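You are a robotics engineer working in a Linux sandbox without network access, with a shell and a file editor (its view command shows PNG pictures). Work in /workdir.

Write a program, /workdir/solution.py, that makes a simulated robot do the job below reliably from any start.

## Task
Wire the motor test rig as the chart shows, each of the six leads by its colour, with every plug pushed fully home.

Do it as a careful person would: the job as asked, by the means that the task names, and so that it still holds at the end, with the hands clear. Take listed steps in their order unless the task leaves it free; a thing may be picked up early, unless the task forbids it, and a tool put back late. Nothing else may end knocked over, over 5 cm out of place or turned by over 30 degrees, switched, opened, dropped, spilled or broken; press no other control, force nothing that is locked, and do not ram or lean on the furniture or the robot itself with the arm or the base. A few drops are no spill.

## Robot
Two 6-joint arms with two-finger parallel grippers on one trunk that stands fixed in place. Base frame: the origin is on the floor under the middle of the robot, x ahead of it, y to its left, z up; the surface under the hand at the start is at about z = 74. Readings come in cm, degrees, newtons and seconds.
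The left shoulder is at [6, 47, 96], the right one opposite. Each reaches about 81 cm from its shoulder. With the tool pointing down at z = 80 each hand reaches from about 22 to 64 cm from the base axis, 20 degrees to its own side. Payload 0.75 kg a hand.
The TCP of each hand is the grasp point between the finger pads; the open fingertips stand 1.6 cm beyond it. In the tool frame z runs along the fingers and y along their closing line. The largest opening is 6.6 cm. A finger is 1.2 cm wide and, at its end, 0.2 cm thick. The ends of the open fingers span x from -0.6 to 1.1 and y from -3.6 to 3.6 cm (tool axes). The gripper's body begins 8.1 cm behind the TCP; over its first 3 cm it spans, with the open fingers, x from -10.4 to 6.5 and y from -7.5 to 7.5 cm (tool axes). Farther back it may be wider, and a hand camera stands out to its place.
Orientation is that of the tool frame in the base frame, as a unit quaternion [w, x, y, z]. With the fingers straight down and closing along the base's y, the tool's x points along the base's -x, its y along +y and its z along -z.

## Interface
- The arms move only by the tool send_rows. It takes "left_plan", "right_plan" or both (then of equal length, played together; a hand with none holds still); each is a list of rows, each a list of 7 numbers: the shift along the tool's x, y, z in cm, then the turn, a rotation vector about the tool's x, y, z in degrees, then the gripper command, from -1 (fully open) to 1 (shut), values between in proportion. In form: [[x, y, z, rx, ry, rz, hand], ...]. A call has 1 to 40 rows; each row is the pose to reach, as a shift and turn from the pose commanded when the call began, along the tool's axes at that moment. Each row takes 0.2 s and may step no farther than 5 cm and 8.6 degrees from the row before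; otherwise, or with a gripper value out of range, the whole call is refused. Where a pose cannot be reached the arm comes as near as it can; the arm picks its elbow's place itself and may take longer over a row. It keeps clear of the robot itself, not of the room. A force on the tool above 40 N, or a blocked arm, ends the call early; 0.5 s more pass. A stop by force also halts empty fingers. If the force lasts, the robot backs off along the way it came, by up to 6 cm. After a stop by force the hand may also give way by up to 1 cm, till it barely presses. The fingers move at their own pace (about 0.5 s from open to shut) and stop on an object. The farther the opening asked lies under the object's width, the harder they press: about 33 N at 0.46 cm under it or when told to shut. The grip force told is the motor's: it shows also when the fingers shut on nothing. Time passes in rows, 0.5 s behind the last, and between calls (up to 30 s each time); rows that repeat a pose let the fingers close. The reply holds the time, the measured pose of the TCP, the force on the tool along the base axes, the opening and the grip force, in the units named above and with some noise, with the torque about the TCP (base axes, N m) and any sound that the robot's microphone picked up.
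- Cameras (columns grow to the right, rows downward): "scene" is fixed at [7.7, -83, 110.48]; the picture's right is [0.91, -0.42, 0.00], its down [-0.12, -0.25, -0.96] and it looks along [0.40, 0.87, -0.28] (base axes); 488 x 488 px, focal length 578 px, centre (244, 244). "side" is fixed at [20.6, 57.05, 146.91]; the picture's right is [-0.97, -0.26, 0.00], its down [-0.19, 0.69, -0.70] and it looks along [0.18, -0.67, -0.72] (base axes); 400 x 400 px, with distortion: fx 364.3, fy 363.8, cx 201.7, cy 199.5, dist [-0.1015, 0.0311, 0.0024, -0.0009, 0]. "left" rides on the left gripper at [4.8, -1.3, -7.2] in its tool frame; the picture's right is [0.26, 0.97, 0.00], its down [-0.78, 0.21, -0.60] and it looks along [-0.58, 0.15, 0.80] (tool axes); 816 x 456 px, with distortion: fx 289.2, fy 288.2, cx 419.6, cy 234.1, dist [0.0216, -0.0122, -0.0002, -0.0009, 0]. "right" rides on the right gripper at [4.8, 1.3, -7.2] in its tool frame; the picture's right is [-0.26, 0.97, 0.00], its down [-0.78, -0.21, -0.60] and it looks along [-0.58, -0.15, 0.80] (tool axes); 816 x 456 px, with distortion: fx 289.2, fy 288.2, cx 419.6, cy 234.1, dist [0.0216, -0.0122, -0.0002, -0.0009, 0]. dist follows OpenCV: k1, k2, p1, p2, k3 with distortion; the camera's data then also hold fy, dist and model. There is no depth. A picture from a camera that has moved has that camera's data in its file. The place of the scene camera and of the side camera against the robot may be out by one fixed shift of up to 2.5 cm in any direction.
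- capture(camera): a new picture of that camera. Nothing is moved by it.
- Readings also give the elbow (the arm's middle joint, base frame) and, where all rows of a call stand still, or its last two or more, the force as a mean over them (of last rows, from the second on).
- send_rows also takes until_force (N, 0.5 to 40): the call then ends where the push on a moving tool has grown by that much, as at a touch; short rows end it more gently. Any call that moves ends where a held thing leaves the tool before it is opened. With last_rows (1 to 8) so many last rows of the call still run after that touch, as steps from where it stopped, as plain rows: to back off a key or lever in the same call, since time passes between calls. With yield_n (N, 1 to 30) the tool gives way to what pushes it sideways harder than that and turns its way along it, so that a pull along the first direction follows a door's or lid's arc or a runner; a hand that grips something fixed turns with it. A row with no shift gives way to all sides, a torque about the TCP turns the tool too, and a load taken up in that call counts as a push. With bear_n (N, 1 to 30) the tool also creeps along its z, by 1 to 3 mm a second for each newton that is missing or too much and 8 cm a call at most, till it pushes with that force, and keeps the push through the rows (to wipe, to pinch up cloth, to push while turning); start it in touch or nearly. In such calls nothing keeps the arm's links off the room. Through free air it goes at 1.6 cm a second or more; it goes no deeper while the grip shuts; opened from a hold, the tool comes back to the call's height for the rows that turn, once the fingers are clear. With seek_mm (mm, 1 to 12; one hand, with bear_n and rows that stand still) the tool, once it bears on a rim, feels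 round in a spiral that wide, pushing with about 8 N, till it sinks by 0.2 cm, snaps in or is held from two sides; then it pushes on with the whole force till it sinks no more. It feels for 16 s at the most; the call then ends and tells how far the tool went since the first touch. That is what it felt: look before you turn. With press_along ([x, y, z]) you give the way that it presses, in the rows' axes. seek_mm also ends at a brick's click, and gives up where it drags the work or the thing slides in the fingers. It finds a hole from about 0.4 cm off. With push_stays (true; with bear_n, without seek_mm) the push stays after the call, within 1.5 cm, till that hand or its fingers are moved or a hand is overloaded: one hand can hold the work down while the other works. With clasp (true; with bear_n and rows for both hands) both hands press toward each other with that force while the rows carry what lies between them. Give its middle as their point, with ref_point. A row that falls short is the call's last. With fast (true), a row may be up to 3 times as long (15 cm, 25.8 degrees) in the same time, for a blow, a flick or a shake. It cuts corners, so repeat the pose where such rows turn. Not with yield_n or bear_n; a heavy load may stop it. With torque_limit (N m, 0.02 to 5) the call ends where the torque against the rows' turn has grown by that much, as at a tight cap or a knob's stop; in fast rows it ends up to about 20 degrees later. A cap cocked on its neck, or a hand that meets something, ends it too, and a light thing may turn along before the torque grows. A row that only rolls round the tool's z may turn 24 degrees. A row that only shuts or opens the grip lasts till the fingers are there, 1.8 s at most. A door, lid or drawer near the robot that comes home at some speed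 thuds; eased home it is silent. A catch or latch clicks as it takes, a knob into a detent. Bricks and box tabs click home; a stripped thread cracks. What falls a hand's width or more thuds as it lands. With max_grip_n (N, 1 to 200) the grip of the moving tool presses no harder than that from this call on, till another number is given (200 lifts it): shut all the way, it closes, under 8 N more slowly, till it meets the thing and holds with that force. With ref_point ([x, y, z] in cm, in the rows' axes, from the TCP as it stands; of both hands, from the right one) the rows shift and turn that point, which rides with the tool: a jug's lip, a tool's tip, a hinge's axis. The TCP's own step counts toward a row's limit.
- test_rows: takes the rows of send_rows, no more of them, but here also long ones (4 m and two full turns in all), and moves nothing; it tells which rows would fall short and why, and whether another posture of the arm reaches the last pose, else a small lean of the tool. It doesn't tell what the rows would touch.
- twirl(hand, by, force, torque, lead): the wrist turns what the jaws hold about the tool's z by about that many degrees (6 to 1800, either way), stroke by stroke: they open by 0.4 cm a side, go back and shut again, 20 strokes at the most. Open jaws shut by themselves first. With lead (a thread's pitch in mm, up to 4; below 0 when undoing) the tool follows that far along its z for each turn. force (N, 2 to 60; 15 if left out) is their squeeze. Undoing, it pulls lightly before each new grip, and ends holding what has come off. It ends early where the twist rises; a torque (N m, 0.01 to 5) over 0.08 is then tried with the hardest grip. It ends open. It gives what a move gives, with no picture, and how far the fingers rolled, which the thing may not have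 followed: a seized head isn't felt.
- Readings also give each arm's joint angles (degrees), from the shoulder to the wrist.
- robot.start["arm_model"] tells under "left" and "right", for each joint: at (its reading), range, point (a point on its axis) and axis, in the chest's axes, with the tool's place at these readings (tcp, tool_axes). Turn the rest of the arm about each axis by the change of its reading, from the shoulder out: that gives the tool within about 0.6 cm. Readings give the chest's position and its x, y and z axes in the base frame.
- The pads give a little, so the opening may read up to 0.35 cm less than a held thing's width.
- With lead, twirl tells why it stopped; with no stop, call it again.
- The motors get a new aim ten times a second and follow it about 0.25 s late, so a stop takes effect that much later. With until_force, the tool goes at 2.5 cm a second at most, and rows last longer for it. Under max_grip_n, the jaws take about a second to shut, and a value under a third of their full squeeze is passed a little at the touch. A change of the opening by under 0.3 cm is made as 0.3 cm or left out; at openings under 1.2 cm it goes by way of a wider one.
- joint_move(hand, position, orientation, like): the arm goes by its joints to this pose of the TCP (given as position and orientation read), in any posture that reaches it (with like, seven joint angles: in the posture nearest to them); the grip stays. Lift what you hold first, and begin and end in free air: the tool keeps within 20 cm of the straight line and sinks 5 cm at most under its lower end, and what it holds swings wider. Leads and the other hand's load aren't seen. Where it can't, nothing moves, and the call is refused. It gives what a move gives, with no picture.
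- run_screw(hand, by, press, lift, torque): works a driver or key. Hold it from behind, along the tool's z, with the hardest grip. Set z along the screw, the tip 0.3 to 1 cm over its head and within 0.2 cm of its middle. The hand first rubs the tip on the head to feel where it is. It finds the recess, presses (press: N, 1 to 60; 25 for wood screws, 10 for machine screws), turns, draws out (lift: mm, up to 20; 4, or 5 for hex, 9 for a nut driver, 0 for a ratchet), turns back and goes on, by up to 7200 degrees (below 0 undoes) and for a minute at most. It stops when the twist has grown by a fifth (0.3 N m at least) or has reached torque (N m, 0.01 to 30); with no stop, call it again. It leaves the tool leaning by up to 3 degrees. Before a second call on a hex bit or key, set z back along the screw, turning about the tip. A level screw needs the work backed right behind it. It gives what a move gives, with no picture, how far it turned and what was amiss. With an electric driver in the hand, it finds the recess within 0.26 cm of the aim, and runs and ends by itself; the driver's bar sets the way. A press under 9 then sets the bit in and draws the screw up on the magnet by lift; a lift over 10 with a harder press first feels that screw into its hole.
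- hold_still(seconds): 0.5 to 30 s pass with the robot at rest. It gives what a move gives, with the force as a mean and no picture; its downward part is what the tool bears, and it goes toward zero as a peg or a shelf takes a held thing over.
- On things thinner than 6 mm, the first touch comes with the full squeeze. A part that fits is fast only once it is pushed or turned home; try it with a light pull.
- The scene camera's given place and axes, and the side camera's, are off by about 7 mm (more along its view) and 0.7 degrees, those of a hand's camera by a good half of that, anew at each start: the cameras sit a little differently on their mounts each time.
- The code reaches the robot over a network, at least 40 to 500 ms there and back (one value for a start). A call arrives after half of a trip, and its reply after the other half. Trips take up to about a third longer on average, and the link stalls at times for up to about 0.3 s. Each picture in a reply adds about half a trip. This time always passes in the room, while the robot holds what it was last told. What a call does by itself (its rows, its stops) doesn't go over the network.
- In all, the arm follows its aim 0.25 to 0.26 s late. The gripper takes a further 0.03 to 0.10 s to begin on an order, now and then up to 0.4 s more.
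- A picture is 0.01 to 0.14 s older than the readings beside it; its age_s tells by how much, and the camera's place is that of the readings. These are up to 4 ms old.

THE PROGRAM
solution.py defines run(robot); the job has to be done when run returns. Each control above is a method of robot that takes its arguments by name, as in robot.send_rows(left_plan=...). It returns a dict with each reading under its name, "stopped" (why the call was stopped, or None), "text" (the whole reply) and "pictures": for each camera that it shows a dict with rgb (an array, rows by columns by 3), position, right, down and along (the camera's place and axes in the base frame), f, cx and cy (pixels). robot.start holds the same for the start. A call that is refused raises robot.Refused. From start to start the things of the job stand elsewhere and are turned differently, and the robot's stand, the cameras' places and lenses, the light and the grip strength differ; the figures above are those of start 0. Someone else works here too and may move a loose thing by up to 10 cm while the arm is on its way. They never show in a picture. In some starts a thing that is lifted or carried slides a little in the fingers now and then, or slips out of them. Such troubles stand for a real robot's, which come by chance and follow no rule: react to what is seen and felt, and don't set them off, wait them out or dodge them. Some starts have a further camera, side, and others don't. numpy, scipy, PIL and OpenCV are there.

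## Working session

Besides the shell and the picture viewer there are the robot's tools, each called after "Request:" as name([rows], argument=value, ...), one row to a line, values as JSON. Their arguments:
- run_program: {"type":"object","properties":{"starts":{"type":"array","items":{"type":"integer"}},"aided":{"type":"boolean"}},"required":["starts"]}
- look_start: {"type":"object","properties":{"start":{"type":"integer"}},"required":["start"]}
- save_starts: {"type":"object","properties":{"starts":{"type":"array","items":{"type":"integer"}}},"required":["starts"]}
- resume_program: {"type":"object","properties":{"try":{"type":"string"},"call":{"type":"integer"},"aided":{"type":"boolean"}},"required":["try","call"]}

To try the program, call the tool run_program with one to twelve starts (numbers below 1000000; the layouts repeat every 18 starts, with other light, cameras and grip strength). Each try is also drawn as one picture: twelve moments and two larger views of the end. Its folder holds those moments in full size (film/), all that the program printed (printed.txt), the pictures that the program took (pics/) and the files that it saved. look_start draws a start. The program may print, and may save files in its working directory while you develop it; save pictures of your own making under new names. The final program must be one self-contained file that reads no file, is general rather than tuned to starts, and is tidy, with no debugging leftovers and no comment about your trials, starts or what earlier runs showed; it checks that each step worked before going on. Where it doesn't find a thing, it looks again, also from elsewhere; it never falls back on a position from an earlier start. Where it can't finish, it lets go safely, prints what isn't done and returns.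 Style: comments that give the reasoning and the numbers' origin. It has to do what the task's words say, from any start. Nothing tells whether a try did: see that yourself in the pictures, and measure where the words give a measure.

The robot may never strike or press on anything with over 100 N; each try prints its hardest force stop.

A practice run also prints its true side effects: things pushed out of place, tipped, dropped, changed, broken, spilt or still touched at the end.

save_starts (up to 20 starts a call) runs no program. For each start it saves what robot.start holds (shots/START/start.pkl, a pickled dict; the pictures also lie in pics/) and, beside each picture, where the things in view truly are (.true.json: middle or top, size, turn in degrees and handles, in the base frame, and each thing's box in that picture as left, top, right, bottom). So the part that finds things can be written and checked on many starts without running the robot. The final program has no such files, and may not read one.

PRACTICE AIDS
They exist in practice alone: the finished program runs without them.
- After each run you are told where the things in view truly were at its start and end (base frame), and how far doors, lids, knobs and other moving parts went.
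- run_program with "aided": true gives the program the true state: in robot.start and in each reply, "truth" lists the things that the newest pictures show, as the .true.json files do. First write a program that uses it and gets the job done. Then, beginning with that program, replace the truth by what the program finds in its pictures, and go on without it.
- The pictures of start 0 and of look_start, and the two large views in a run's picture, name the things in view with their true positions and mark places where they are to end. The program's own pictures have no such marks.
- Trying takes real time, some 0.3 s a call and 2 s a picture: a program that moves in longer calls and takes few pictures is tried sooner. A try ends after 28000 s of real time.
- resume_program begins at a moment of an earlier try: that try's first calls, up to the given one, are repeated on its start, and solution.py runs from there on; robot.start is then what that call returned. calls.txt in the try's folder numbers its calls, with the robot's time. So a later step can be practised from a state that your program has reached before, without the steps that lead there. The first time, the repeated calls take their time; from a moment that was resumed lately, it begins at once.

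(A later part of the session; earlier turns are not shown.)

```bash
cd /workdir/runs/010_start0; cat log.txt | tr -s ' ' | sed 's/array//g' | head -70 | cut -c1-220; wc -l ../../solution.py
```

```text
survey [True, True] 0.3011016903338963 [51.69 -4.31 73.92]
 refind blue [(([45.79, 0.57, 74.41]), 34, -3, 0.98), (([43.24, 5.26, 74.4 ]), 27, -1, 0.96)]
blue -> Z motor left 30 t 85.7 call 49
 hover 0.85 85 [ 0.08 -0.03 -0.07 1.86 0.42 0.54]
 down 0.67 98 [ 0.01 -0.01 0.01 -0.75 -0.18 -0.5 ] miss [-0.14 0.11 0.02 -0.14 -0.38 0.29]
 shut 1.58 32.7
 socket 0.79 493 [ 0.02 0.01 -0.07 -0.14 0.12 -0.3 ] [0.02 0.01 0.01]
 in hand 0.62 70 [ 0. -0. 0.07 -0.17 0.62 0.35] 1.58
 in hand 0.63 70 [-0. -0. 0. -0.13 -0.59 0.2 ] 1.58
 socket 0.8 702 [-0.01 0.02 -0.06 -0.2 0.14 -0.35] [0.02 0.01 0.01]
 ready [-0.35 0.03 -0.07 0.03 -0.03 0.04]
 touch [ 0.14 0.05 -0.14 0.24 0.25 0.24] None
 seek [ 0.83 -0.03 -0.18 0.19 4.39 -2.74] snap the force on the tool passed its limit at 40 [-13.25, 4.53, 3.69] 125.5
 seated 0.66 [-0.03 0.04 0. 0.21 0.31 -1.83]
 refind blue [(([49.5 , 2.26, 74.41]), 38, -1, 0.98)]
blue -> driver right 35 t 130.7 call 82
 hover 0.85 87 [-0.01 -0.13 0.06 1.31 -0.29 0.58]
 down 0.7 95 [ 0.02 0.01 0.05 -0.08 -0.26 -0. ] miss [-0.07 -0.08 0.01 -0.04 -0.02 -0.42]
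 shut 1.6 33.0
 socket 0.81 480 [-0.08 -0.04 0.07 0.14 0.11 0.42] [0.01 0.01 0.01]
 in hand 0.55 69 [0.07 0. 0.05 0.08 0.25 0.62] 1.6
 in hand 0.57 70 [ 0.01 -0. -0.01 0.11 -0.42 0.68] 1.6
 socket 0.84 824 [-0.04 -0.04 0.06 0.1 -0.08 0.37] [0.01 0.01 0.01]
 ready [-0.43 0.07 0.03 0.33 -0.13 -0.11]
 touch [ 0.16 0.57 -0.05 0.16 0.24 0.46] None
 seek [ 0.95 0.09 -0.08 -0.9 3.13 3.32] snap it sank and bears again, or is held from two [-13.51, -1.41, 3.78] 174.8
 seated 0.66 [ 0.03 0. 0.02 -0.47 0.74 1.42]
 refind red [(([40.44, 17.23, 74.39]), -12, 6, 0.98), (([39.27, 11.72, 74.42]), -12, 2, 0.84)]
red -> X motor left 30 t 184.5 call 110
 hover 0.85 85 [ 0.15 -0.05 -0.06 -4.59 1.55 0.09]
 down 0.7 97 [ 0.02 0.01 0. -0.7 -0.05 -0.13] miss [-0.08 0.04 -0.05 0.15 -0.03 0.13]
 shut 1.58 32.9
 socket 0.83 494 [-0.02 0.02 -0.04 -0.04 0.14 -0.06] [0.02 0.01 0.01]
 in hand 0.64 70 [-0. -0. 0.08 -0.08 0.3 -0.15] 1.58
 in hand 0.63 70 [-0.01 0. 0.01 0.02 -0.68 -0.13] 1.58
 socket 0.83 711 [-0.03 0.02 -0.04 -0.03 0.1 0.1 ] [0.02 0.01 0.01]
 ready [-0.26 -0.02 -0.05 -0.15 0.16 -0.02]
 touch [ 0.21 -0.05 -0.17 -0.09 0.65 0.73] None
 seek [ 0.95 0.04 -0.19 0.98 2.43 -0.38] snap it sank and bears again, or is held from two [-14.0, 4.56, 5.66] 213.6
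 seated 0.62 [-0.01 -0. -0. 0.87 -0.99 -0.26]
 refind red [(([39.56, 11.52, 74.41]), -32, 1, 0.88)]
red -> driver left 25 t 219.0 call 138
 hover 0.7 82 [ 0.12 -0.02 -0.01 0.07 0.97 0.13]
 down 0.62 98 [-0.04 0.04 -0.03 -0.23 -0.09 0.17] miss [-0.28 0.03 -0.11 0.06 -0.39 -0.49]
 shut 1.73 33.0
 socket 0.85 409 [-0.07 0.06 -0.07 0.19 -0.01 0.06] [0.02 0.01 0.01]
 in hand 0.5 73 [-0.08 0.05 0.01 -0.04 -0.26 -0.23] 1.72
 in hand 0.47 73 [-0.04 0.04 0.06 0.1 0.16 -0.23] 1.72
 socket 0.85 670 [-0.08 0.06 -0.07 0.21 0.05 0.09] [0.01 0. 0.01]
 ready [-0.18 0.45 -0.38 0.48 0.1 0.1 ]
 touch [ 0.06 0.9 -0.42 0.39 0.56 1.5 ] None
Traceback (most recent call last):
 File "solution.py", line 1160, in run
 try: _run(Recorder(robot))
 ~~~~^^^^^^^^^^^^^^^^^
 File "solution.py", line 1148, in run
 job.wire(LEADS[k])
 ~~~~~~~~^^^^^^^^^^
 File "solution.py", line 1139, in wire
 if held is not None and self.insert(arm, socket, held, views):
 ~~~~~~~~~~~^^^^^^^^^^^^^^^^^^^^^^^^^^
 File "solution.py", line 1087, in insert
 note(" seek", where(), heard, self.link.reply["stopped"][30:75], arm.reading("mean force"), self.link.reply["time_s"])
 ~~~~~~~~~~~~~~~~~~~~~~~~~~^^^^^^^
TypeError: 'NoneType' object is not subscriptable

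1162 ../../solution.py
```

View /workdir/runs/010_start0/film.png

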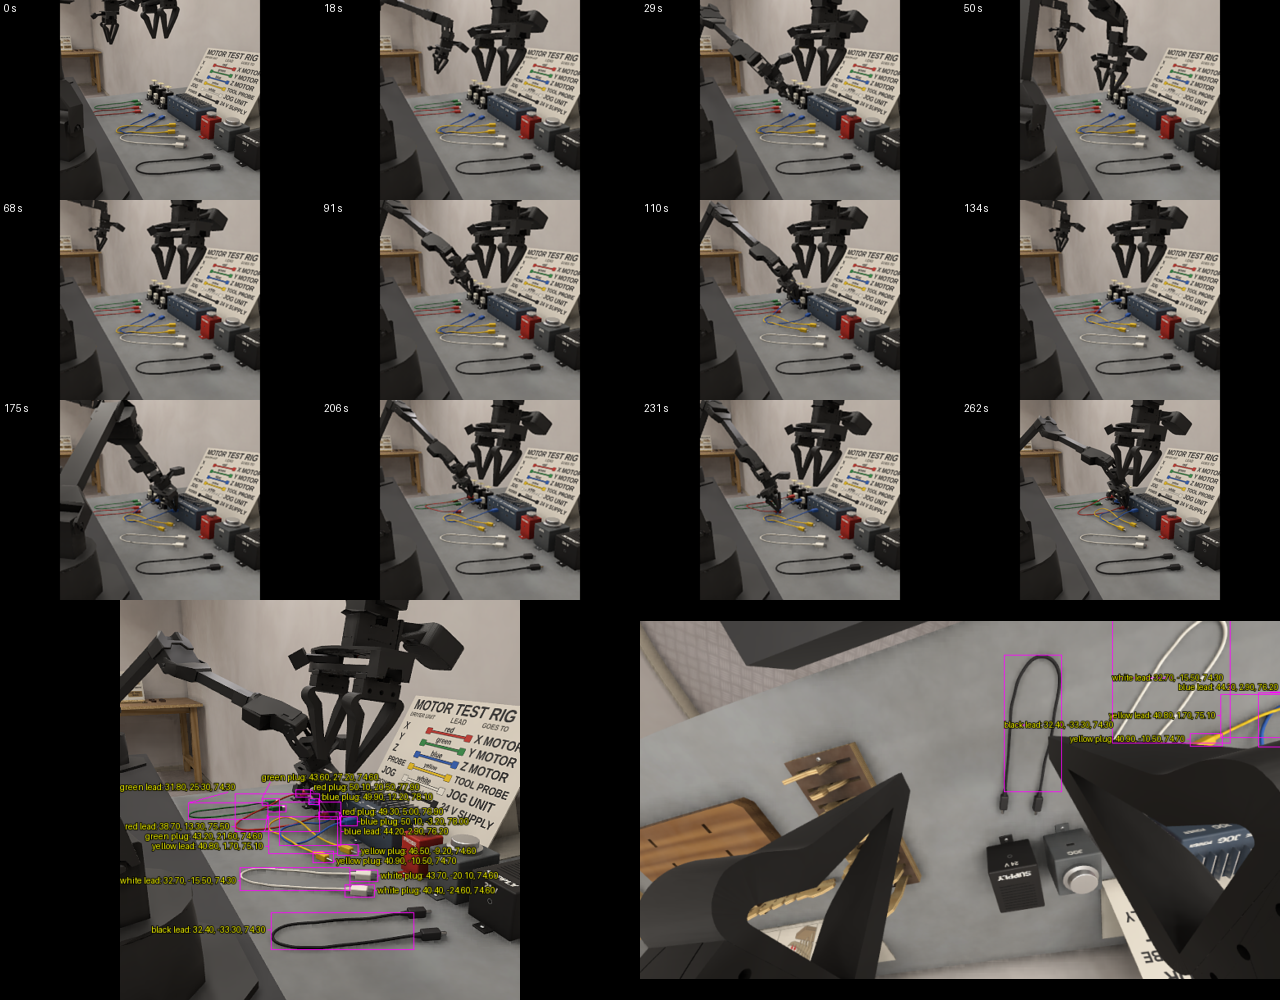

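```bash
cd /workdir/dev; ls; wc -l src/*; cat src/00_head.py src/10_geometry.py src/20_arm.py
```

```text
__pycache__
base.py
cache
cal0.pkl
cal1.py
cal2.py
cal9.pkl
data.py
fing0.py
fing1.py
fing2.py
fing3.py
fitarm.py
fric1.py
kin0.py
lib.py
mk.py
mont.py
om0.py
pairs0.pkl
pairs9.pkl
pf0.py
pf1.py
plug0.py
plug1.py
plug2.py
rec.py
rg0.py
rig0.py
rig1.py
rig2.py
sfm.py
shapefit.py
src
sv0.py
   19 src/00_head.py
   49 src/10_geometry.py
   61 src/20_arm.py
  193 src/30_vision.py
  106 src/40_hand.py
   66 src/45_models.py
   92 src/50_motion.py
   28 src/55_survey.py
  162 src/60_find.py
   58 src/70_plan.py
  295 src/80_job.py
 1129 total
"""Wires the motor test rig."""
import itertools
from typing import NamedTuple

import cv2
import numpy as np
from numpy.linalg import inv, norm
from scipy.ndimage import gaussian_filter1d
from scipy.spatial import ConvexHull
from scipy.spatial.transform import Rotation

TABLE = 74.0

# How an outline shows in a picture: weights of the step in red, green and blue towards the inside,
# of a step of any colour, and of a thin light line.
EDGE = (0, 0, 0, 1, 0)
LINE = (0, 0, 0, 0, 1)
LIGHT = (1 / 3, 1 / 3, 1 / 3, 0, 0)
DARK = (-1 / 3, -1 / 3, -1 / 3, 0, 0)
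# ------------------------------------------------------------------ geometry
# Poses are 4 x 4 matrices, lengths are in cm, and angles in degrees unless marked otherwise.

def rot(vector):
    """Rotation matrix of a rotation vector in degrees."""
    return cv2.Rodrigues(np.radians(np.asarray(vector, float)))[0]


def rotvec(matrix):
    return Rotation.from_matrix(matrix).as_rotvec(degrees=True)


def pose(position=(0, 0, 0), rotation=None):
    out = np.eye(4)
    out[:3, 3] = position
    if rotation is not None:
        out[:3, :3] = rotation
    return out


def flat_pose(position, heading):
    return pose(position, rot([0, 0, heading]))


def apply(frame, points):
    return np.asarray(points, float) @ frame[:3, :3].T + frame[:3, 3]


def nudged(frame, twist):
    """The frame after a shift and a turn, both given in its own axes."""
    return frame @ pose(twist[:3], rot(twist[3:]))


def between(start, end):
    """The shift and turn that lead from one frame to the other, in the axes of the first."""
    step = inv(start) @ end
    return np.r_[step[:3, 3], rotvec(step[:3, :3])]


def heading_of(frame):
    return np.degrees(np.arctan2(frame[1, 0], frame[0, 0]))


def wrapped(angle):
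    return (angle + 180) % 360 - 180


def unit(vectors):
    return vectors / (norm(vectors, axis=-1, keepdims=True) + 1e-12)
# ------------------------------------------------------------------ one arm's kinematics

class Kinematics:
    """One arm's chain, taken from the arm model, and what is known of the errors in its readings.

    The true joint angles are the read ones plus constant offsets, and the camera sits on the true
    tool at the pose mount. Both start from the given values and are calibrated from pictures.
    """

    def __init__(self, hand, start):
        self.hand, self.side = hand, 1 if hand == "left" else -1
        model = start["arm_model"][hand]
        used = [k for k, (low, high) in enumerate(model["range"]) if high > low]
        self.limits = np.array(model["range"], float)[used]
        points = np.array(model["point"], float)[used]
        self.shoulder = points[1] + np.round(start["chest position"], 1)
        self.upper, self.fore = norm(points[2] - points[1]), norm(points[4] - points[2])
        self.wrist = norm(np.array(model["tcp"]) - points[4])
        bend = np.degrees(np.arccos(unit(points[2] - points[1]) @ unit(points[4] - points[2])))
        self.crook = model["at"][used[2]] - bend  # the elbow's reading when the arm is straight
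        self.offsets = np.zeros(6)
        self.given_mount = inv(read_pose(start, hand)) @ camera_pose(start["pictures"][hand])
        self.mount = self.seen_mount = self.given_mount

    def forward(self, joints):
        waist, shoulder, elbow, roll, pitch, spin = joints
        upper = rot([0, 0, -self.side * waist]) @ rot([0, shoulder + self.crook, 0])
        fore = upper @ rot([0, elbow - self.crook, 0])
        tool = fore @ rot([0, 0, -self.side * roll]) @ rot([0, pitch, 0]) @ rot([0, 0, -self.side * spin])
        return pose(self.shoulder + self.upper * upper[:, 2] + self.fore * fore[:, 2] + self.wrist * tool[:, 2], tool)

    def inverse(self, tool):
        """The joint angles for a tool pose, with the elbow up and the wrist bent down."""
        to_wrist = tool[:3, 3] - self.wrist * tool[:3, 2] - self.shoulder
        waist = np.degrees(np.arctan2(to_wrist[1], to_wrist[0]))
        cosine = (to_wrist @ to_wrist - self.upper ** 2 - self.fore ** 2) / (2 * self.upper * self.fore)
        bend = np.arccos(np.clip(cosine, -1, 1))
        lean = np.arctan2(norm(to_wrist[:2]), to_wrist[2]) - np.arctan2(self.fore * np.sin(bend),
                                                                      self.upper + self.fore * np.cos(bend))
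        rest = (rot([0, 0, waist]) @ rot([0, np.degrees(lean + bend), 0])).T @ tool[:3, :3]
        roll, spin = np.degrees([np.arctan2(rest[1, 2], rest[0, 2]), np.arctan2(rest[2, 1], -rest[2, 0])])
        return np.array([-self.side * waist, np.degrees(lean) - self.crook, np.degrees(bend) + self.crook,
                         -self.side * roll, np.degrees(np.arccos(np.clip(rest[2, 2], -1, 1))), -self.side * spin])

    def slack(self, tool):
        """How far the wrist stays short of the straight arm's length at this pose."""
        return self.upper + self.fore - norm(tool[:3, 3] - self.wrist * tool[:3, 2] - self.shoulder)

    def view(self, picture, gap):
        # The camera's reading has finer steps than the tool's, so the joint angles are taken from it.
        return View(picture, self, self.inverse(camera_pose(picture) @ inv(self.given_mount)), gap)


def read_pose(reply, hand):
    w, x, y, z = reply[hand + "_orientation"]
    return pose(reply[hand + "_position"], Rotation.from_quat([x, y, z, w]).as_matrix())


def camera_pose(picture):
    axes = np.array([picture["right"], picture["down"], picture["along"]], float).T
    return pose(picture["position"], Rotation.from_matrix(axes).as_matrix())
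```

```bash
cd /workdir/dev; cat src/30_vision.py src/40_hand.py src/45_models.py
```

```text
# ------------------------------------------------------------------ fitting solid models to pictures

class Solid:
    """A convex part: the hull of some points, grown by a radius.

    look says how its outline shows: EDGE as any change of colour, LINE as a thin light line, a colour
    direction as a step up along it towards the inside, and None if the part merely hides others.
    """

    def __init__(self, points, radius=0.0, look=EDGE, weight=1.0):
        self.points, self.radius, self.look, self.weight = np.array(points, float), radius, look, weight
        self.planes = None
        if np.linalg.matrix_rank(self.points - self.points[0], tol=1e-6) == 3:
            self.planes = np.unique(ConvexHull(self.points).equations.round(6), axis=0) - [0, 0, 0, radius]

    def outline(self, eye, step):
        """Points of the silhouette as seen from eye, with their outward normals."""
        rays = self.points - eye
        ahead = unit(unit(rays).mean(0))
        side = unit(np.cross(ahead, [0.31, 0.53, 0.79]))
        flat = rays @ np.c_[side, np.cross(ahead, side)] / np.maximum(rays @ ahead, 1e-3)[:, None]
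        order = cv2.convexHull((flat * 1e3).astype(np.float32), returnPoints=False)[:, 0]
        a, b = self.points[order], self.points[np.roll(order, -1)]
        normals = unit(np.cross(b - eye, a - eye))
        length = np.degrees(norm(np.cross(unit(a - eye), unit(b - eye)), axis=1))
        count = np.ceil(length / step - 0.25).astype(int).clip(0)
        which = np.repeat(np.arange(len(a)), count)
        share = (np.arange(len(which)) - np.repeat(np.cumsum(count) - count, count) + 0.5) / count[which]
        return a[which] + share[:, None] * (b - a)[which] + self.radius * normals[which], normals[which]

    def holds(self, points, margin=0.0):
        return (points @ self.planes[:, :3].T + self.planes[:, 3] < margin).all(1)

    def hides(self, eye, points, margin=0.0):
        """Which of the points lie behind or inside this part, grown by the margin."""
        if self.planes is None:
            return np.zeros(len(points), bool)
        outside = self.planes[:, :3] @ eye + self.planes[:, 3] - margin
        rate = (points - eye) @ self.planes[:, :3].T
        cross = -outside / np.where(np.abs(rate) < 1e-9, 1e-9, rate)
        enter = np.where(rate < 0, cross, 0).max(1)
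        return (enter < np.where(rate >= 0, cross, np.inf).min(1)) & (enter < 1)


def box(x, y, z, radius=0.0, **how):
    """A box with rounded edges, from its extent along each axis."""
    spans = [{low + radius, high - radius} if high > low else {low} for low, high in (x, y, z)]
    return Solid(list(itertools.product(*spans)), radius, **how)


def rod(axis, spans, centre=(0, 0, 0), **how):
    """A cylinder, cone or disc along an axis, from (place along it, radius) pairs."""
    angle = np.linspace(0, 2 * np.pi, 16, endpoint=False)
    rings = [np.c_[np.full(16, at), radius * np.cos(angle), radius * np.sin(angle)] for at, radius in spans]
    return Solid(np.roll(np.vstack(rings), axis, axis=1) + centre, **how)


class View:
    """A hand camera's picture, freed of distortion, with the joint angles and opening that go with it."""

    def __init__(self, picture, arm, joints, gap):
        self.arm, self.joints, self.gap = arm, joints, gap
        self.spots, self.matches = None, {}
        self.focal = np.array([picture["f"], picture.get("fy", picture["f"])], float)
        self.centre = np.array([picture["cx"], picture["cy"]], float)
        self.rgb = np.ascontiguousarray(picture["rgb"][..., :3])
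        self.size = self.rgb.shape[1::-1]
        lens = np.array([[self.focal[0], 0, self.centre[0]], [0, self.focal[1], self.centre[1]], [0, 0, 1]])
        maps = cv2.initUndistortRectifyMap(lens, np.array(picture.get("dist", np.zeros(5)), float), None, lens,
                                           self.size, cv2.CV_32FC1)
        self.rgb = cv2.remap(self.rgb, *maps, cv2.INTER_CUBIC, borderMode=cv2.BORDER_REPLICATE)
        self.refresh()

    def refresh(self):
        """Works out the camera's pose under the arm's present calibration."""
        self.tool = self.arm.forward(self.joints + self.arm.offsets)
        self.camera = self.tool @ self.arm.mount

    def pixels(self, local):
        return local[:, :2] / np.maximum(local[:, 2:], 1e-3) * self.focal + self.centre

    def project(self, points):
        return self.pixels(apply(inv(self.camera), points))

    def rays(self, pixels):
        return np.c_[(pixels - self.centre) / self.focal, np.ones(len(pixels))] @ self.camera[:3, :3].T

    def on_level(self, pixels, height):
        rays = self.rays(pixels)
        return self.camera[:3, 3] + rays * (height - self.camera[2, 3]) / np.minimum(rays[:, 2:], -1e-3)

    def colours(self, pixels):
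        grid = (pixels if pixels.ndim == 3 else pixels[None]).astype(np.float32)
        out = cv2.remap(self.rgb, grid, None, cv2.INTER_LINEAR, borderMode=cv2.BORDER_REPLICATE)
        return out.reshape(*pixels.shape[:-1], 3).astype(np.float32)

    def inside(self, pixels, border=4):
        return ((pixels > border) & (pixels < np.array(self.size) - 1 - border)).all(-1)

    def shows(self, points, margin=0.15):
        """Which points of the room are in the picture and not behind the fingers."""
        seen = self.inside(self.project(points))
        local, eye = apply(inv(self.tool), points), self.arm.mount[:3, 3]
        for side in (1, -1):
            mirror, shift = np.array([1, side, 1]), np.array([0, self.gap / 2, 0])
            for part in FINGER:
                seen &= ~part.hides(eye * mirror - shift, local * mirror - shift, margin)
        return seen


def edge_offsets(view, pixels, normals, looks, reach):
    """For each outline point, how many pixels outward the picture has its edge, and that edge's contrast."""
    steps = np.arange(-reach - 1.5, reach + 1.6, 0.5)
    line = pixels[:, None] + steps[:, None] * normals[:, None]
    along = normals[:, None, ::-1] * [1, -1]
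    profile = sum(view.colours(line + k * along) for k in (-1, 0, 1)) / 3
    profile = gaussian_filter1d(profile, 1.0 + reach / 8, axis=1)
    slope = profile[:, :-4] - profile[:, 4:]
    grey = profile.mean(2)
    response = np.einsum("nsc,nc->ns", slope, looks[:, :3])
    response += looks[:, 3:4] * norm(slope, axis=2) / np.sqrt(3)
    response += looks[:, 4:5] * (2 * grey[:, 2:-2] - grey[:, :-4] - grey[:, 4:]) * 2
    before, here, after, steps = response[:, :-2], response[:, 1:-1], response[:, 2:], steps[3:-3]
    # Of the peaks, a near and fairly strong one beats a far and somewhat stronger one.
    merit = np.where((here >= before) & (here > after), np.sqrt(here.clip(0)), 0) * np.exp(-0.7 * (steps / reach) ** 2)
    best = np.arange(len(pixels)), merit.argmax(1)
    bend = np.minimum(before[best] + after[best] - 2 * here[best], -1e-6)
    return steps[best[1]] + 0.25 * (before[best] - after[best]) / bend, np.where(merit[best] > 0, here[best], 0)


def visible_outline(view, solids, frame, step=0.6, fingers=True):
    """The outline points of a model that the view can see: points and normals in the model's frame, and their parts."""
    eye = apply(inv(frame), view.camera[:3, 3])
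    shown = [k for k, solid in enumerate(solids) if solid.look is not None]
    pieces = [solids[k].outline(eye, step) for k in shown]
    points, normals = (np.vstack([piece[k] for piece in pieces]) for k in (0, 1))
    owner = np.repeat(shown, [len(piece[0]) for piece in pieces])
    # Tested a little outside the outline and in front of it, so that the surface a part sits on does not hide it.
    probe = points + 0.05 * normals + 0.12 * unit(eye - points)
    keep = view.shows(apply(frame, points)) if fingers else view.inside(view.project(apply(frame, points)))
    for k, solid in enumerate(solids):
        keep &= (owner == k) | ~solid.hides(eye, probe)
    return points[keep], normals[keep], owner[keep]


def edge_rows(view, solids, frame, reach, **how):
    """Compares a model's outline with a picture.

    Gives for each outline point how its pixel moves with a nudge of the model, how far off the
    picture's edge is, how much it should count and which part it belongs to.
    """
    points, normals, owner = visible_outline(view, solids, frame, **how)
    if not len(points):
        return np.zeros((0, 6)), np.zeros(0), np.zeros(0), owner
    to_camera = inv(view.camera) @ frame
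    local, across = apply(to_camera, points), normals @ to_camera[:2, :3].T
    looks = np.array([solid.look or (0,) * 5 for solid in solids], float)[owner]
    offset, contrast = edge_offsets(view, view.pixels(local), unit(across), looks, reach)
    scale = view.focal[0] / (local[:, 2] * norm(across, axis=1))
    motion = scale[:, None] * np.c_[normals, np.radians(np.cross(points, normals))]
    # Steps of under 4 grey levels are grain; from 15 on an edge counts in full.
    weight = ((contrast - 4) / 11).clip(0, 1) * np.array([solid.weight for solid in solids])[owner]
    return motion, offset, weight, owner


class Fit(NamedTuple):
    frame: np.ndarray
    share: float        # the share of the visible outline that lies on an edge of the picture
    count: int          # the number of visible outline points
    spread: np.ndarray  # what is left of the uncertainty, as a standard deviation of each of the six nudges


def fit_model(views, solids, frame, sigma, reaches=(6, 4, 3, 2, 2), prior=None, **how):
    """Moves a model until its outline lies on the edges of the pictures.

    solids is a list of parts, or a function that gives one for a view. sigma says how far the pose may
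    stray from the prior along and about each of its own axes.
    """
    prior = frame if prior is None else prior
    stiffness = np.diag(1 / np.square(sigma))
    for reach in reaches:
        rows = [edge_rows(view, solids(view) if callable(solids) else solids, frame, reach, **how) for view in views]
        motion, offset, weight = (np.concatenate([row[k] for row in rows]) for k in range(3))
        step, back, left = np.zeros(6), between(frame, prior), offset
        for _ in range(4):
            # Neighbouring points share their errors, so each is trusted to no better than a pixel.
            robust = weight / (1 + (left / (0.3 * reach)) ** 2) ** 2 / max(1, 0.3 * reach) ** 2
            normal = motion.T @ (robust[:, None] * motion) + stiffness
            step = np.linalg.solve(normal, motion.T @ (robust * offset) + stiffness @ back)
            left = offset - motion @ step
        frame = nudged(frame, step)
    share = float(np.sum((weight > 0.15) * np.exp(-0.5 * left ** 2)) / max(len(left), 1))
    return Fit(frame, share, len(left), np.sqrt(np.diag(inv(normal))))
# ------------------------------------------------------------------ the hand and its calibration

# The finger on the +y side in the tool's frame, with the jaws shut (measured from the hand camera's pictures).
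# These hulls cover it generously and tell what it hides: the wedge, the round knuckle and the root.
FINGER = [
    Solid([(-0.14, 0, 1.66), (0.87, 0, 1.68), (-0.14, 0.2, 1.66), (0.85, 0.2, 1.68), (-2.96, 0.78, -6),
           (2.0, 0.6, -4.2), (2.06, 2.9, -4.5), (-2.4, 3.2, -6)], look=None),
    rod(1, [(0.62, 1.15), (3.5, 1.15)], (1.75, 0, -4.95), look=None),
    box((-3.0, 2.0), (0.78, 3.9), (-8.0, -5.6), look=None),
]
# The three straight edges that always stand out against the background: front, tip and back.
FINGER_EDGES = np.array([[(-0.22, 0.016, 1.41), (-2.31, 0.597, -4.25)],
                         [(-0.09, -0.008, 1.65), (0.81, 0.003, 1.675)],
                         [(0.854, 0.245, 1.57), (1.344, 1.32, -0.89)]])


def finger_edges(view):
    shift = [0, view.gap / 2, 0]
    return [Solid((edge + shift) * [1, side, 1]) for edge in FINGER_EDGES for side in (1, -1)]


def calibrate_mount(arm, views):
    """Finds where the camera sits on the tool from the fingers' edges; tells whether they were found."""
    for view in views:
        view.camera = arm.given_mount
    # The stated error of a hand camera is about 4 mm and 0.4 degrees, up to 40 pixels at the fingers.
    starts = [pose([x, y, 0]) for x in (-0.4, 0, 0.4) for y in (-0.5, 0, 0.5)]
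    fits = [fit_model(views, finger_edges, start, [0.5, 0.5, 0.5, 0.6, 0.6, 0.6], (16, 10, 6, 3, 2),
                      prior=np.eye(4), fingers=False, step=1.0) for start in starts]
    best = max(fits, key=lambda fit: fit.share)
    arm.mount = arm.seen_mount = inv(best.frame) @ arm.given_mount
    for view in views:
        view.refresh()
    return best.share > 0.6


def keypoints(view):
    """Directions (in the camera's axes) and descriptors of the distinct spots outside the fingers."""
    if view.spots is None:
        grey = cv2.cvtColor(view.rgb, cv2.COLOR_RGB2GRAY)
        grey = (255 * (grey / 255) ** 0.7).astype(np.uint8)
        found, described = cv2.SIFT_create(1500, contrastThreshold=0.025).detectAndCompute(grey, None)
        # SIFT doubles the picture first, which shifts its results by a quarter pixel.
        pixels = np.array([spot.pt for spot in found]).reshape(-1, 2) - 0.25
        described = np.zeros((0, 128), np.float32) if described is None else described
        free = view.shows(view.camera[:3, 3] + 30 * view.rays(pixels), 0.25)
        view.spots = ((pixels[free] - view.centre) / view.focal,
                      np.sqrt(described[free] / (described[free].sum(1, keepdims=True) + 1e-9)))
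    return view.spots


def matched_spots(first, second):
    """The spots that two pictures share, checked for being consistent with some camera motion."""
    if second not in first.matches:
        (here, looks), (there, others) = keypoints(first), keypoints(second)
        first.matches[second] = np.zeros((0, 4))
        if min(len(here), len(there)) >= 15:
            likeness = looks @ others.T
            top = np.argsort(-likeness, axis=1)[:, :2]
            nearest, runner_up = (2 - 2 * np.take_along_axis(likeness, top, 1)).T
            mutual = likeness.argmax(0)[top[:, 0]] == np.arange(len(here))
            pairs = np.c_[here, there[top[:, 0]]][mutual & (nearest < 0.75 ** 2 * runner_up)]
            if len(pairs) >= 15:
                _, good = cv2.findEssentialMat(pairs[:, :2], pairs[:, 2:], np.eye(3), cv2.RANSAC, 0.999,
                                               1 / first.focal[0])
                if good is not None and good.sum() >= 12:
                    first.matches[second] = pairs[good[:, 0] > 0]
    return first.matches[second]


def calibrate_joints(arms, views):
    """Finds the joint offsets under which the rays to matched spots meet; gives the median miss in pixels."""
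    pairs = [(i, j, matched_spots(views[i], views[j])) for i, j in itertools.combinations(range(len(views)), 2)
             if 3 < norm(views[i].camera[:3, 3] - views[j].camera[:3, 3]) < 32]
    pairs = [(i, j, spots[::len(spots) // 60 + 1]) for i, j, spots in pairs if len(spots)]
    if len(pairs) < len(views):
        return np.inf
    first, second = (np.concatenate([np.full(len(pair[2]), pair[k]) for pair in pairs]) for k in (0, 1))
    spots = np.vstack([pair[2] for pair in pairs])
    here, there = np.c_[spots[:, :2], np.ones(len(spots))], np.c_[spots[:, 2:], np.ones(len(spots))]
    # The wrist's offsets reach several degrees; the mount is known from the fingers to about 0.4 mm and 0.2 degrees.
    sigma = np.tile([1.5, 1.5, 1.5, 5, 5, 5, 0.02, 0.02, 0.03, 0.1, 0.1, 0.1], len(arms))

    def misses(values):
        for arm, own in zip(arms, (values * sigma).reshape(-1, 12)):
            arm.offsets, arm.mount = own[:6], pose(own[6:9], rot(own[9:])) @ arm.seen_mount
        for view in views:
            view.refresh()
        cameras = np.array([view.camera for view in views])
        axes_a, axes_b = cameras[first, :3, :3], cameras[second, :3, :3]
        ray_a, ray_b = np.einsum("nij,nj->ni", axes_a, here), np.einsum("nij,nj->ni", axes_b, there)
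        base = cameras[second, :3, 3] - cameras[first, :3, 3]
        plane_a, plane_b = np.cross(base, ray_a), np.cross(base, ray_b)
        slopes = np.c_[np.einsum("ni,nij->nj", plane_a, axes_b[:, :, :2]),
                       np.einsum("ni,nij->nj", plane_b, axes_a[:, :, :2])]
        return views[0].focal[0] * (plane_a * ray_b).sum(1) / norm(slopes, axis=1)

    values = np.concatenate([np.r_[arm.offsets, np.zeros(6)] for arm in arms]) / sigma
    for tolerance in (30, 20, 10, 6, 4, 2, 1, 1, 0.6, 0.6, 0.6):
        miss = misses(values)
        slope = np.array([(misses(values + 1e-3 * step) - miss) / 1e-3 for step in np.eye(len(values))]).T
        # Each spot enters many pairs, so a single match is trusted to only four times the tolerance.
        weight = 1 / (1 + (miss / tolerance) ** 2) ** 2 / (4 * tolerance) ** 2
        values = values - np.linalg.solve(slope.T @ (weight[:, None] * slope) + np.eye(len(values)),
                                          slope.T @ (weight * miss) + values)
    return float(np.median(np.abs(misses(values))))
# ------------------------------------------------------------------ the things of the job
# All sizes were measured by fitting these shapes to calibrated pictures.

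BODY = 2.6      # length of a plug's body; a plug's frame lies in the body's front face, with x towards the tip
RELIEF = 1.0    # length of the strain relief behind the body
SOCKET_HEIGHT = 3.9


class Lead(NamedTuple):
    name: str
    look: tuple     # how its colour stands out
    contrast: float  # how far, as the logarithm of a ratio of colours; about two thirds of what is usual
    body: tuple     # half the width and half the height of a plug's body
    tip: tuple      # length and radius of a pin, or length, half width and half height of a tongue
    port: float     # its socket on the driver, to the left of the driver's middle
    device: str     # the unit that it goes to

    def solids(self):
        (wide, high), (length, *section) = self.body, self.tip
        # The metal tips mirror their surroundings, so their edges count for less.
        if len(section) == 1:
            tip = rod(0, [(-0.1, section[0]), (length - 0.05, section[0])], weight=0.5)
        else:
            tip = box((-0.1, length), (-section[0], section[0]), (-section[1], section[1]), 0.02)
        return [box((0.02 - BODY, -0.01), (-wide, wide), (-high, high), 0.21, look=self.look), tip,
                rod(0, [(0.05 - BODY, 0.42), (-BODY - RELIEF, 0.27)], look=self.look),
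                rod(0, [(0.05 - BODY - RELIEF, 0.2), (-BODY - RELIEF - 1, 0.2)], look=None)]


# The chart: each colour, its socket on the driver and the unit at its other end.
LEADS = [
    Lead("red", (0.6, -0.3, -0.3, 0, 0), 0.6, (0.84, 0.59), (0.8, 0.59, 0.25), 9.0, "X motor"),
    Lead("green", (-0.7, 1.0, -0.3, 0, 0), 0.25, (0.84, 0.59), (0.8, 0.59, 0.25), 5.4, "Y motor"),
    Lead("blue", (-0.6, -0.1, 0.7, 0, 0), 0.35, (0.84, 0.59), (0.8, 0.59, 0.25), 1.8, "Z motor"),
    Lead("yellow", (0.3, 0.3, -0.6, 0, 0), 0.7, (0.64, 0.64), (1.4, 0.17), -1.8, "probe"),
    Lead("white", LIGHT, 0.3, (0.84, 0.59), (0.9, 0.6, 0.225), -5.4, "jog unit"),
    Lead("black", DARK, 0.55, (0.64, 0.64), (0.9, 0.26), -9.0, "supply"),
]


def casing(depth, half_width, height, radius):
    """A unit's box and the tab by which it is screwed down; the frame lies at the foot of its front, x inward."""
    return [box((0, depth), (-half_width, half_width), (0, height), radius), box((-1.6, 0.1), (-1.2, 1.2), (0, 0.17))]


def mouth(y, *size, x=0.0, look=LINE):
    """A socket's rim: round, with one size, or oblong, with two."""
    if len(size) == 1:
        return rod(0, [(x, size[0])], (0, y, SOCKET_HEIGHT), look=look)
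    return box((x, x), (y - size[0], y + size[0]), (SOCKET_HEIGHT - size[1], SOCKET_HEIGHT + size[1]), look=look)


MOTOR = casing(5.5, 2.73, 2.54, 0.15) + [
    box((-0.045, 1.35), (-1.2, 1.2), (2.54, 5.05), 0.08, look=LIGHT), mouth(0, 0.685, 0.322, x=-0.045, look=DARK),
    box((1.85, 5.34), (-2.05, 2.05), (2.54, 7.38), 0.2)]
UNITS = {
    "Y motor": MOTOR, "X motor": MOTOR, "Z motor": MOTOR,
    "driver": casing(8.9, 11.42, 7.3, 0.15) + [mouth(y, 0.7, 0.34) for y in (9.0, 5.4, 1.8)]
    + [mouth(-1.8, 0.25), mouth(-5.4, 0.7, 0.32), mouth(-9.0, 0.354)],
    "probe": casing(5.0, 2.46, 6.85, 0.25) + [mouth(0, 0.26), rod(2, [(7.68, 1.69), (8.27, 1.69)], (2.55, 0, 0))],
    "jog unit": casing(8.0, 3.49, 6.93, 0.24) + [mouth(0, 0.7, 0.32), rod(2, [(6.93, 2.74), (7.19, 2.74)], (4.06, 0, 0)),
                                                 rod(2, [(7.19, 2.07), (8.69, 2.07)], (4.06, 0, 0))],
    "supply": casing(9.8, 3.92, 6.87, 0.2) + [mouth(0, 0.35)],
}
# Where each unit stands along the row, to the left of the driver's middle.
ROW = {"Y motor": 33.5, "X motor": 25.5, "Z motor": 17.5, "driver": 0, "probe": -17, "jog unit": -25.5, "supply": -35.5}
```

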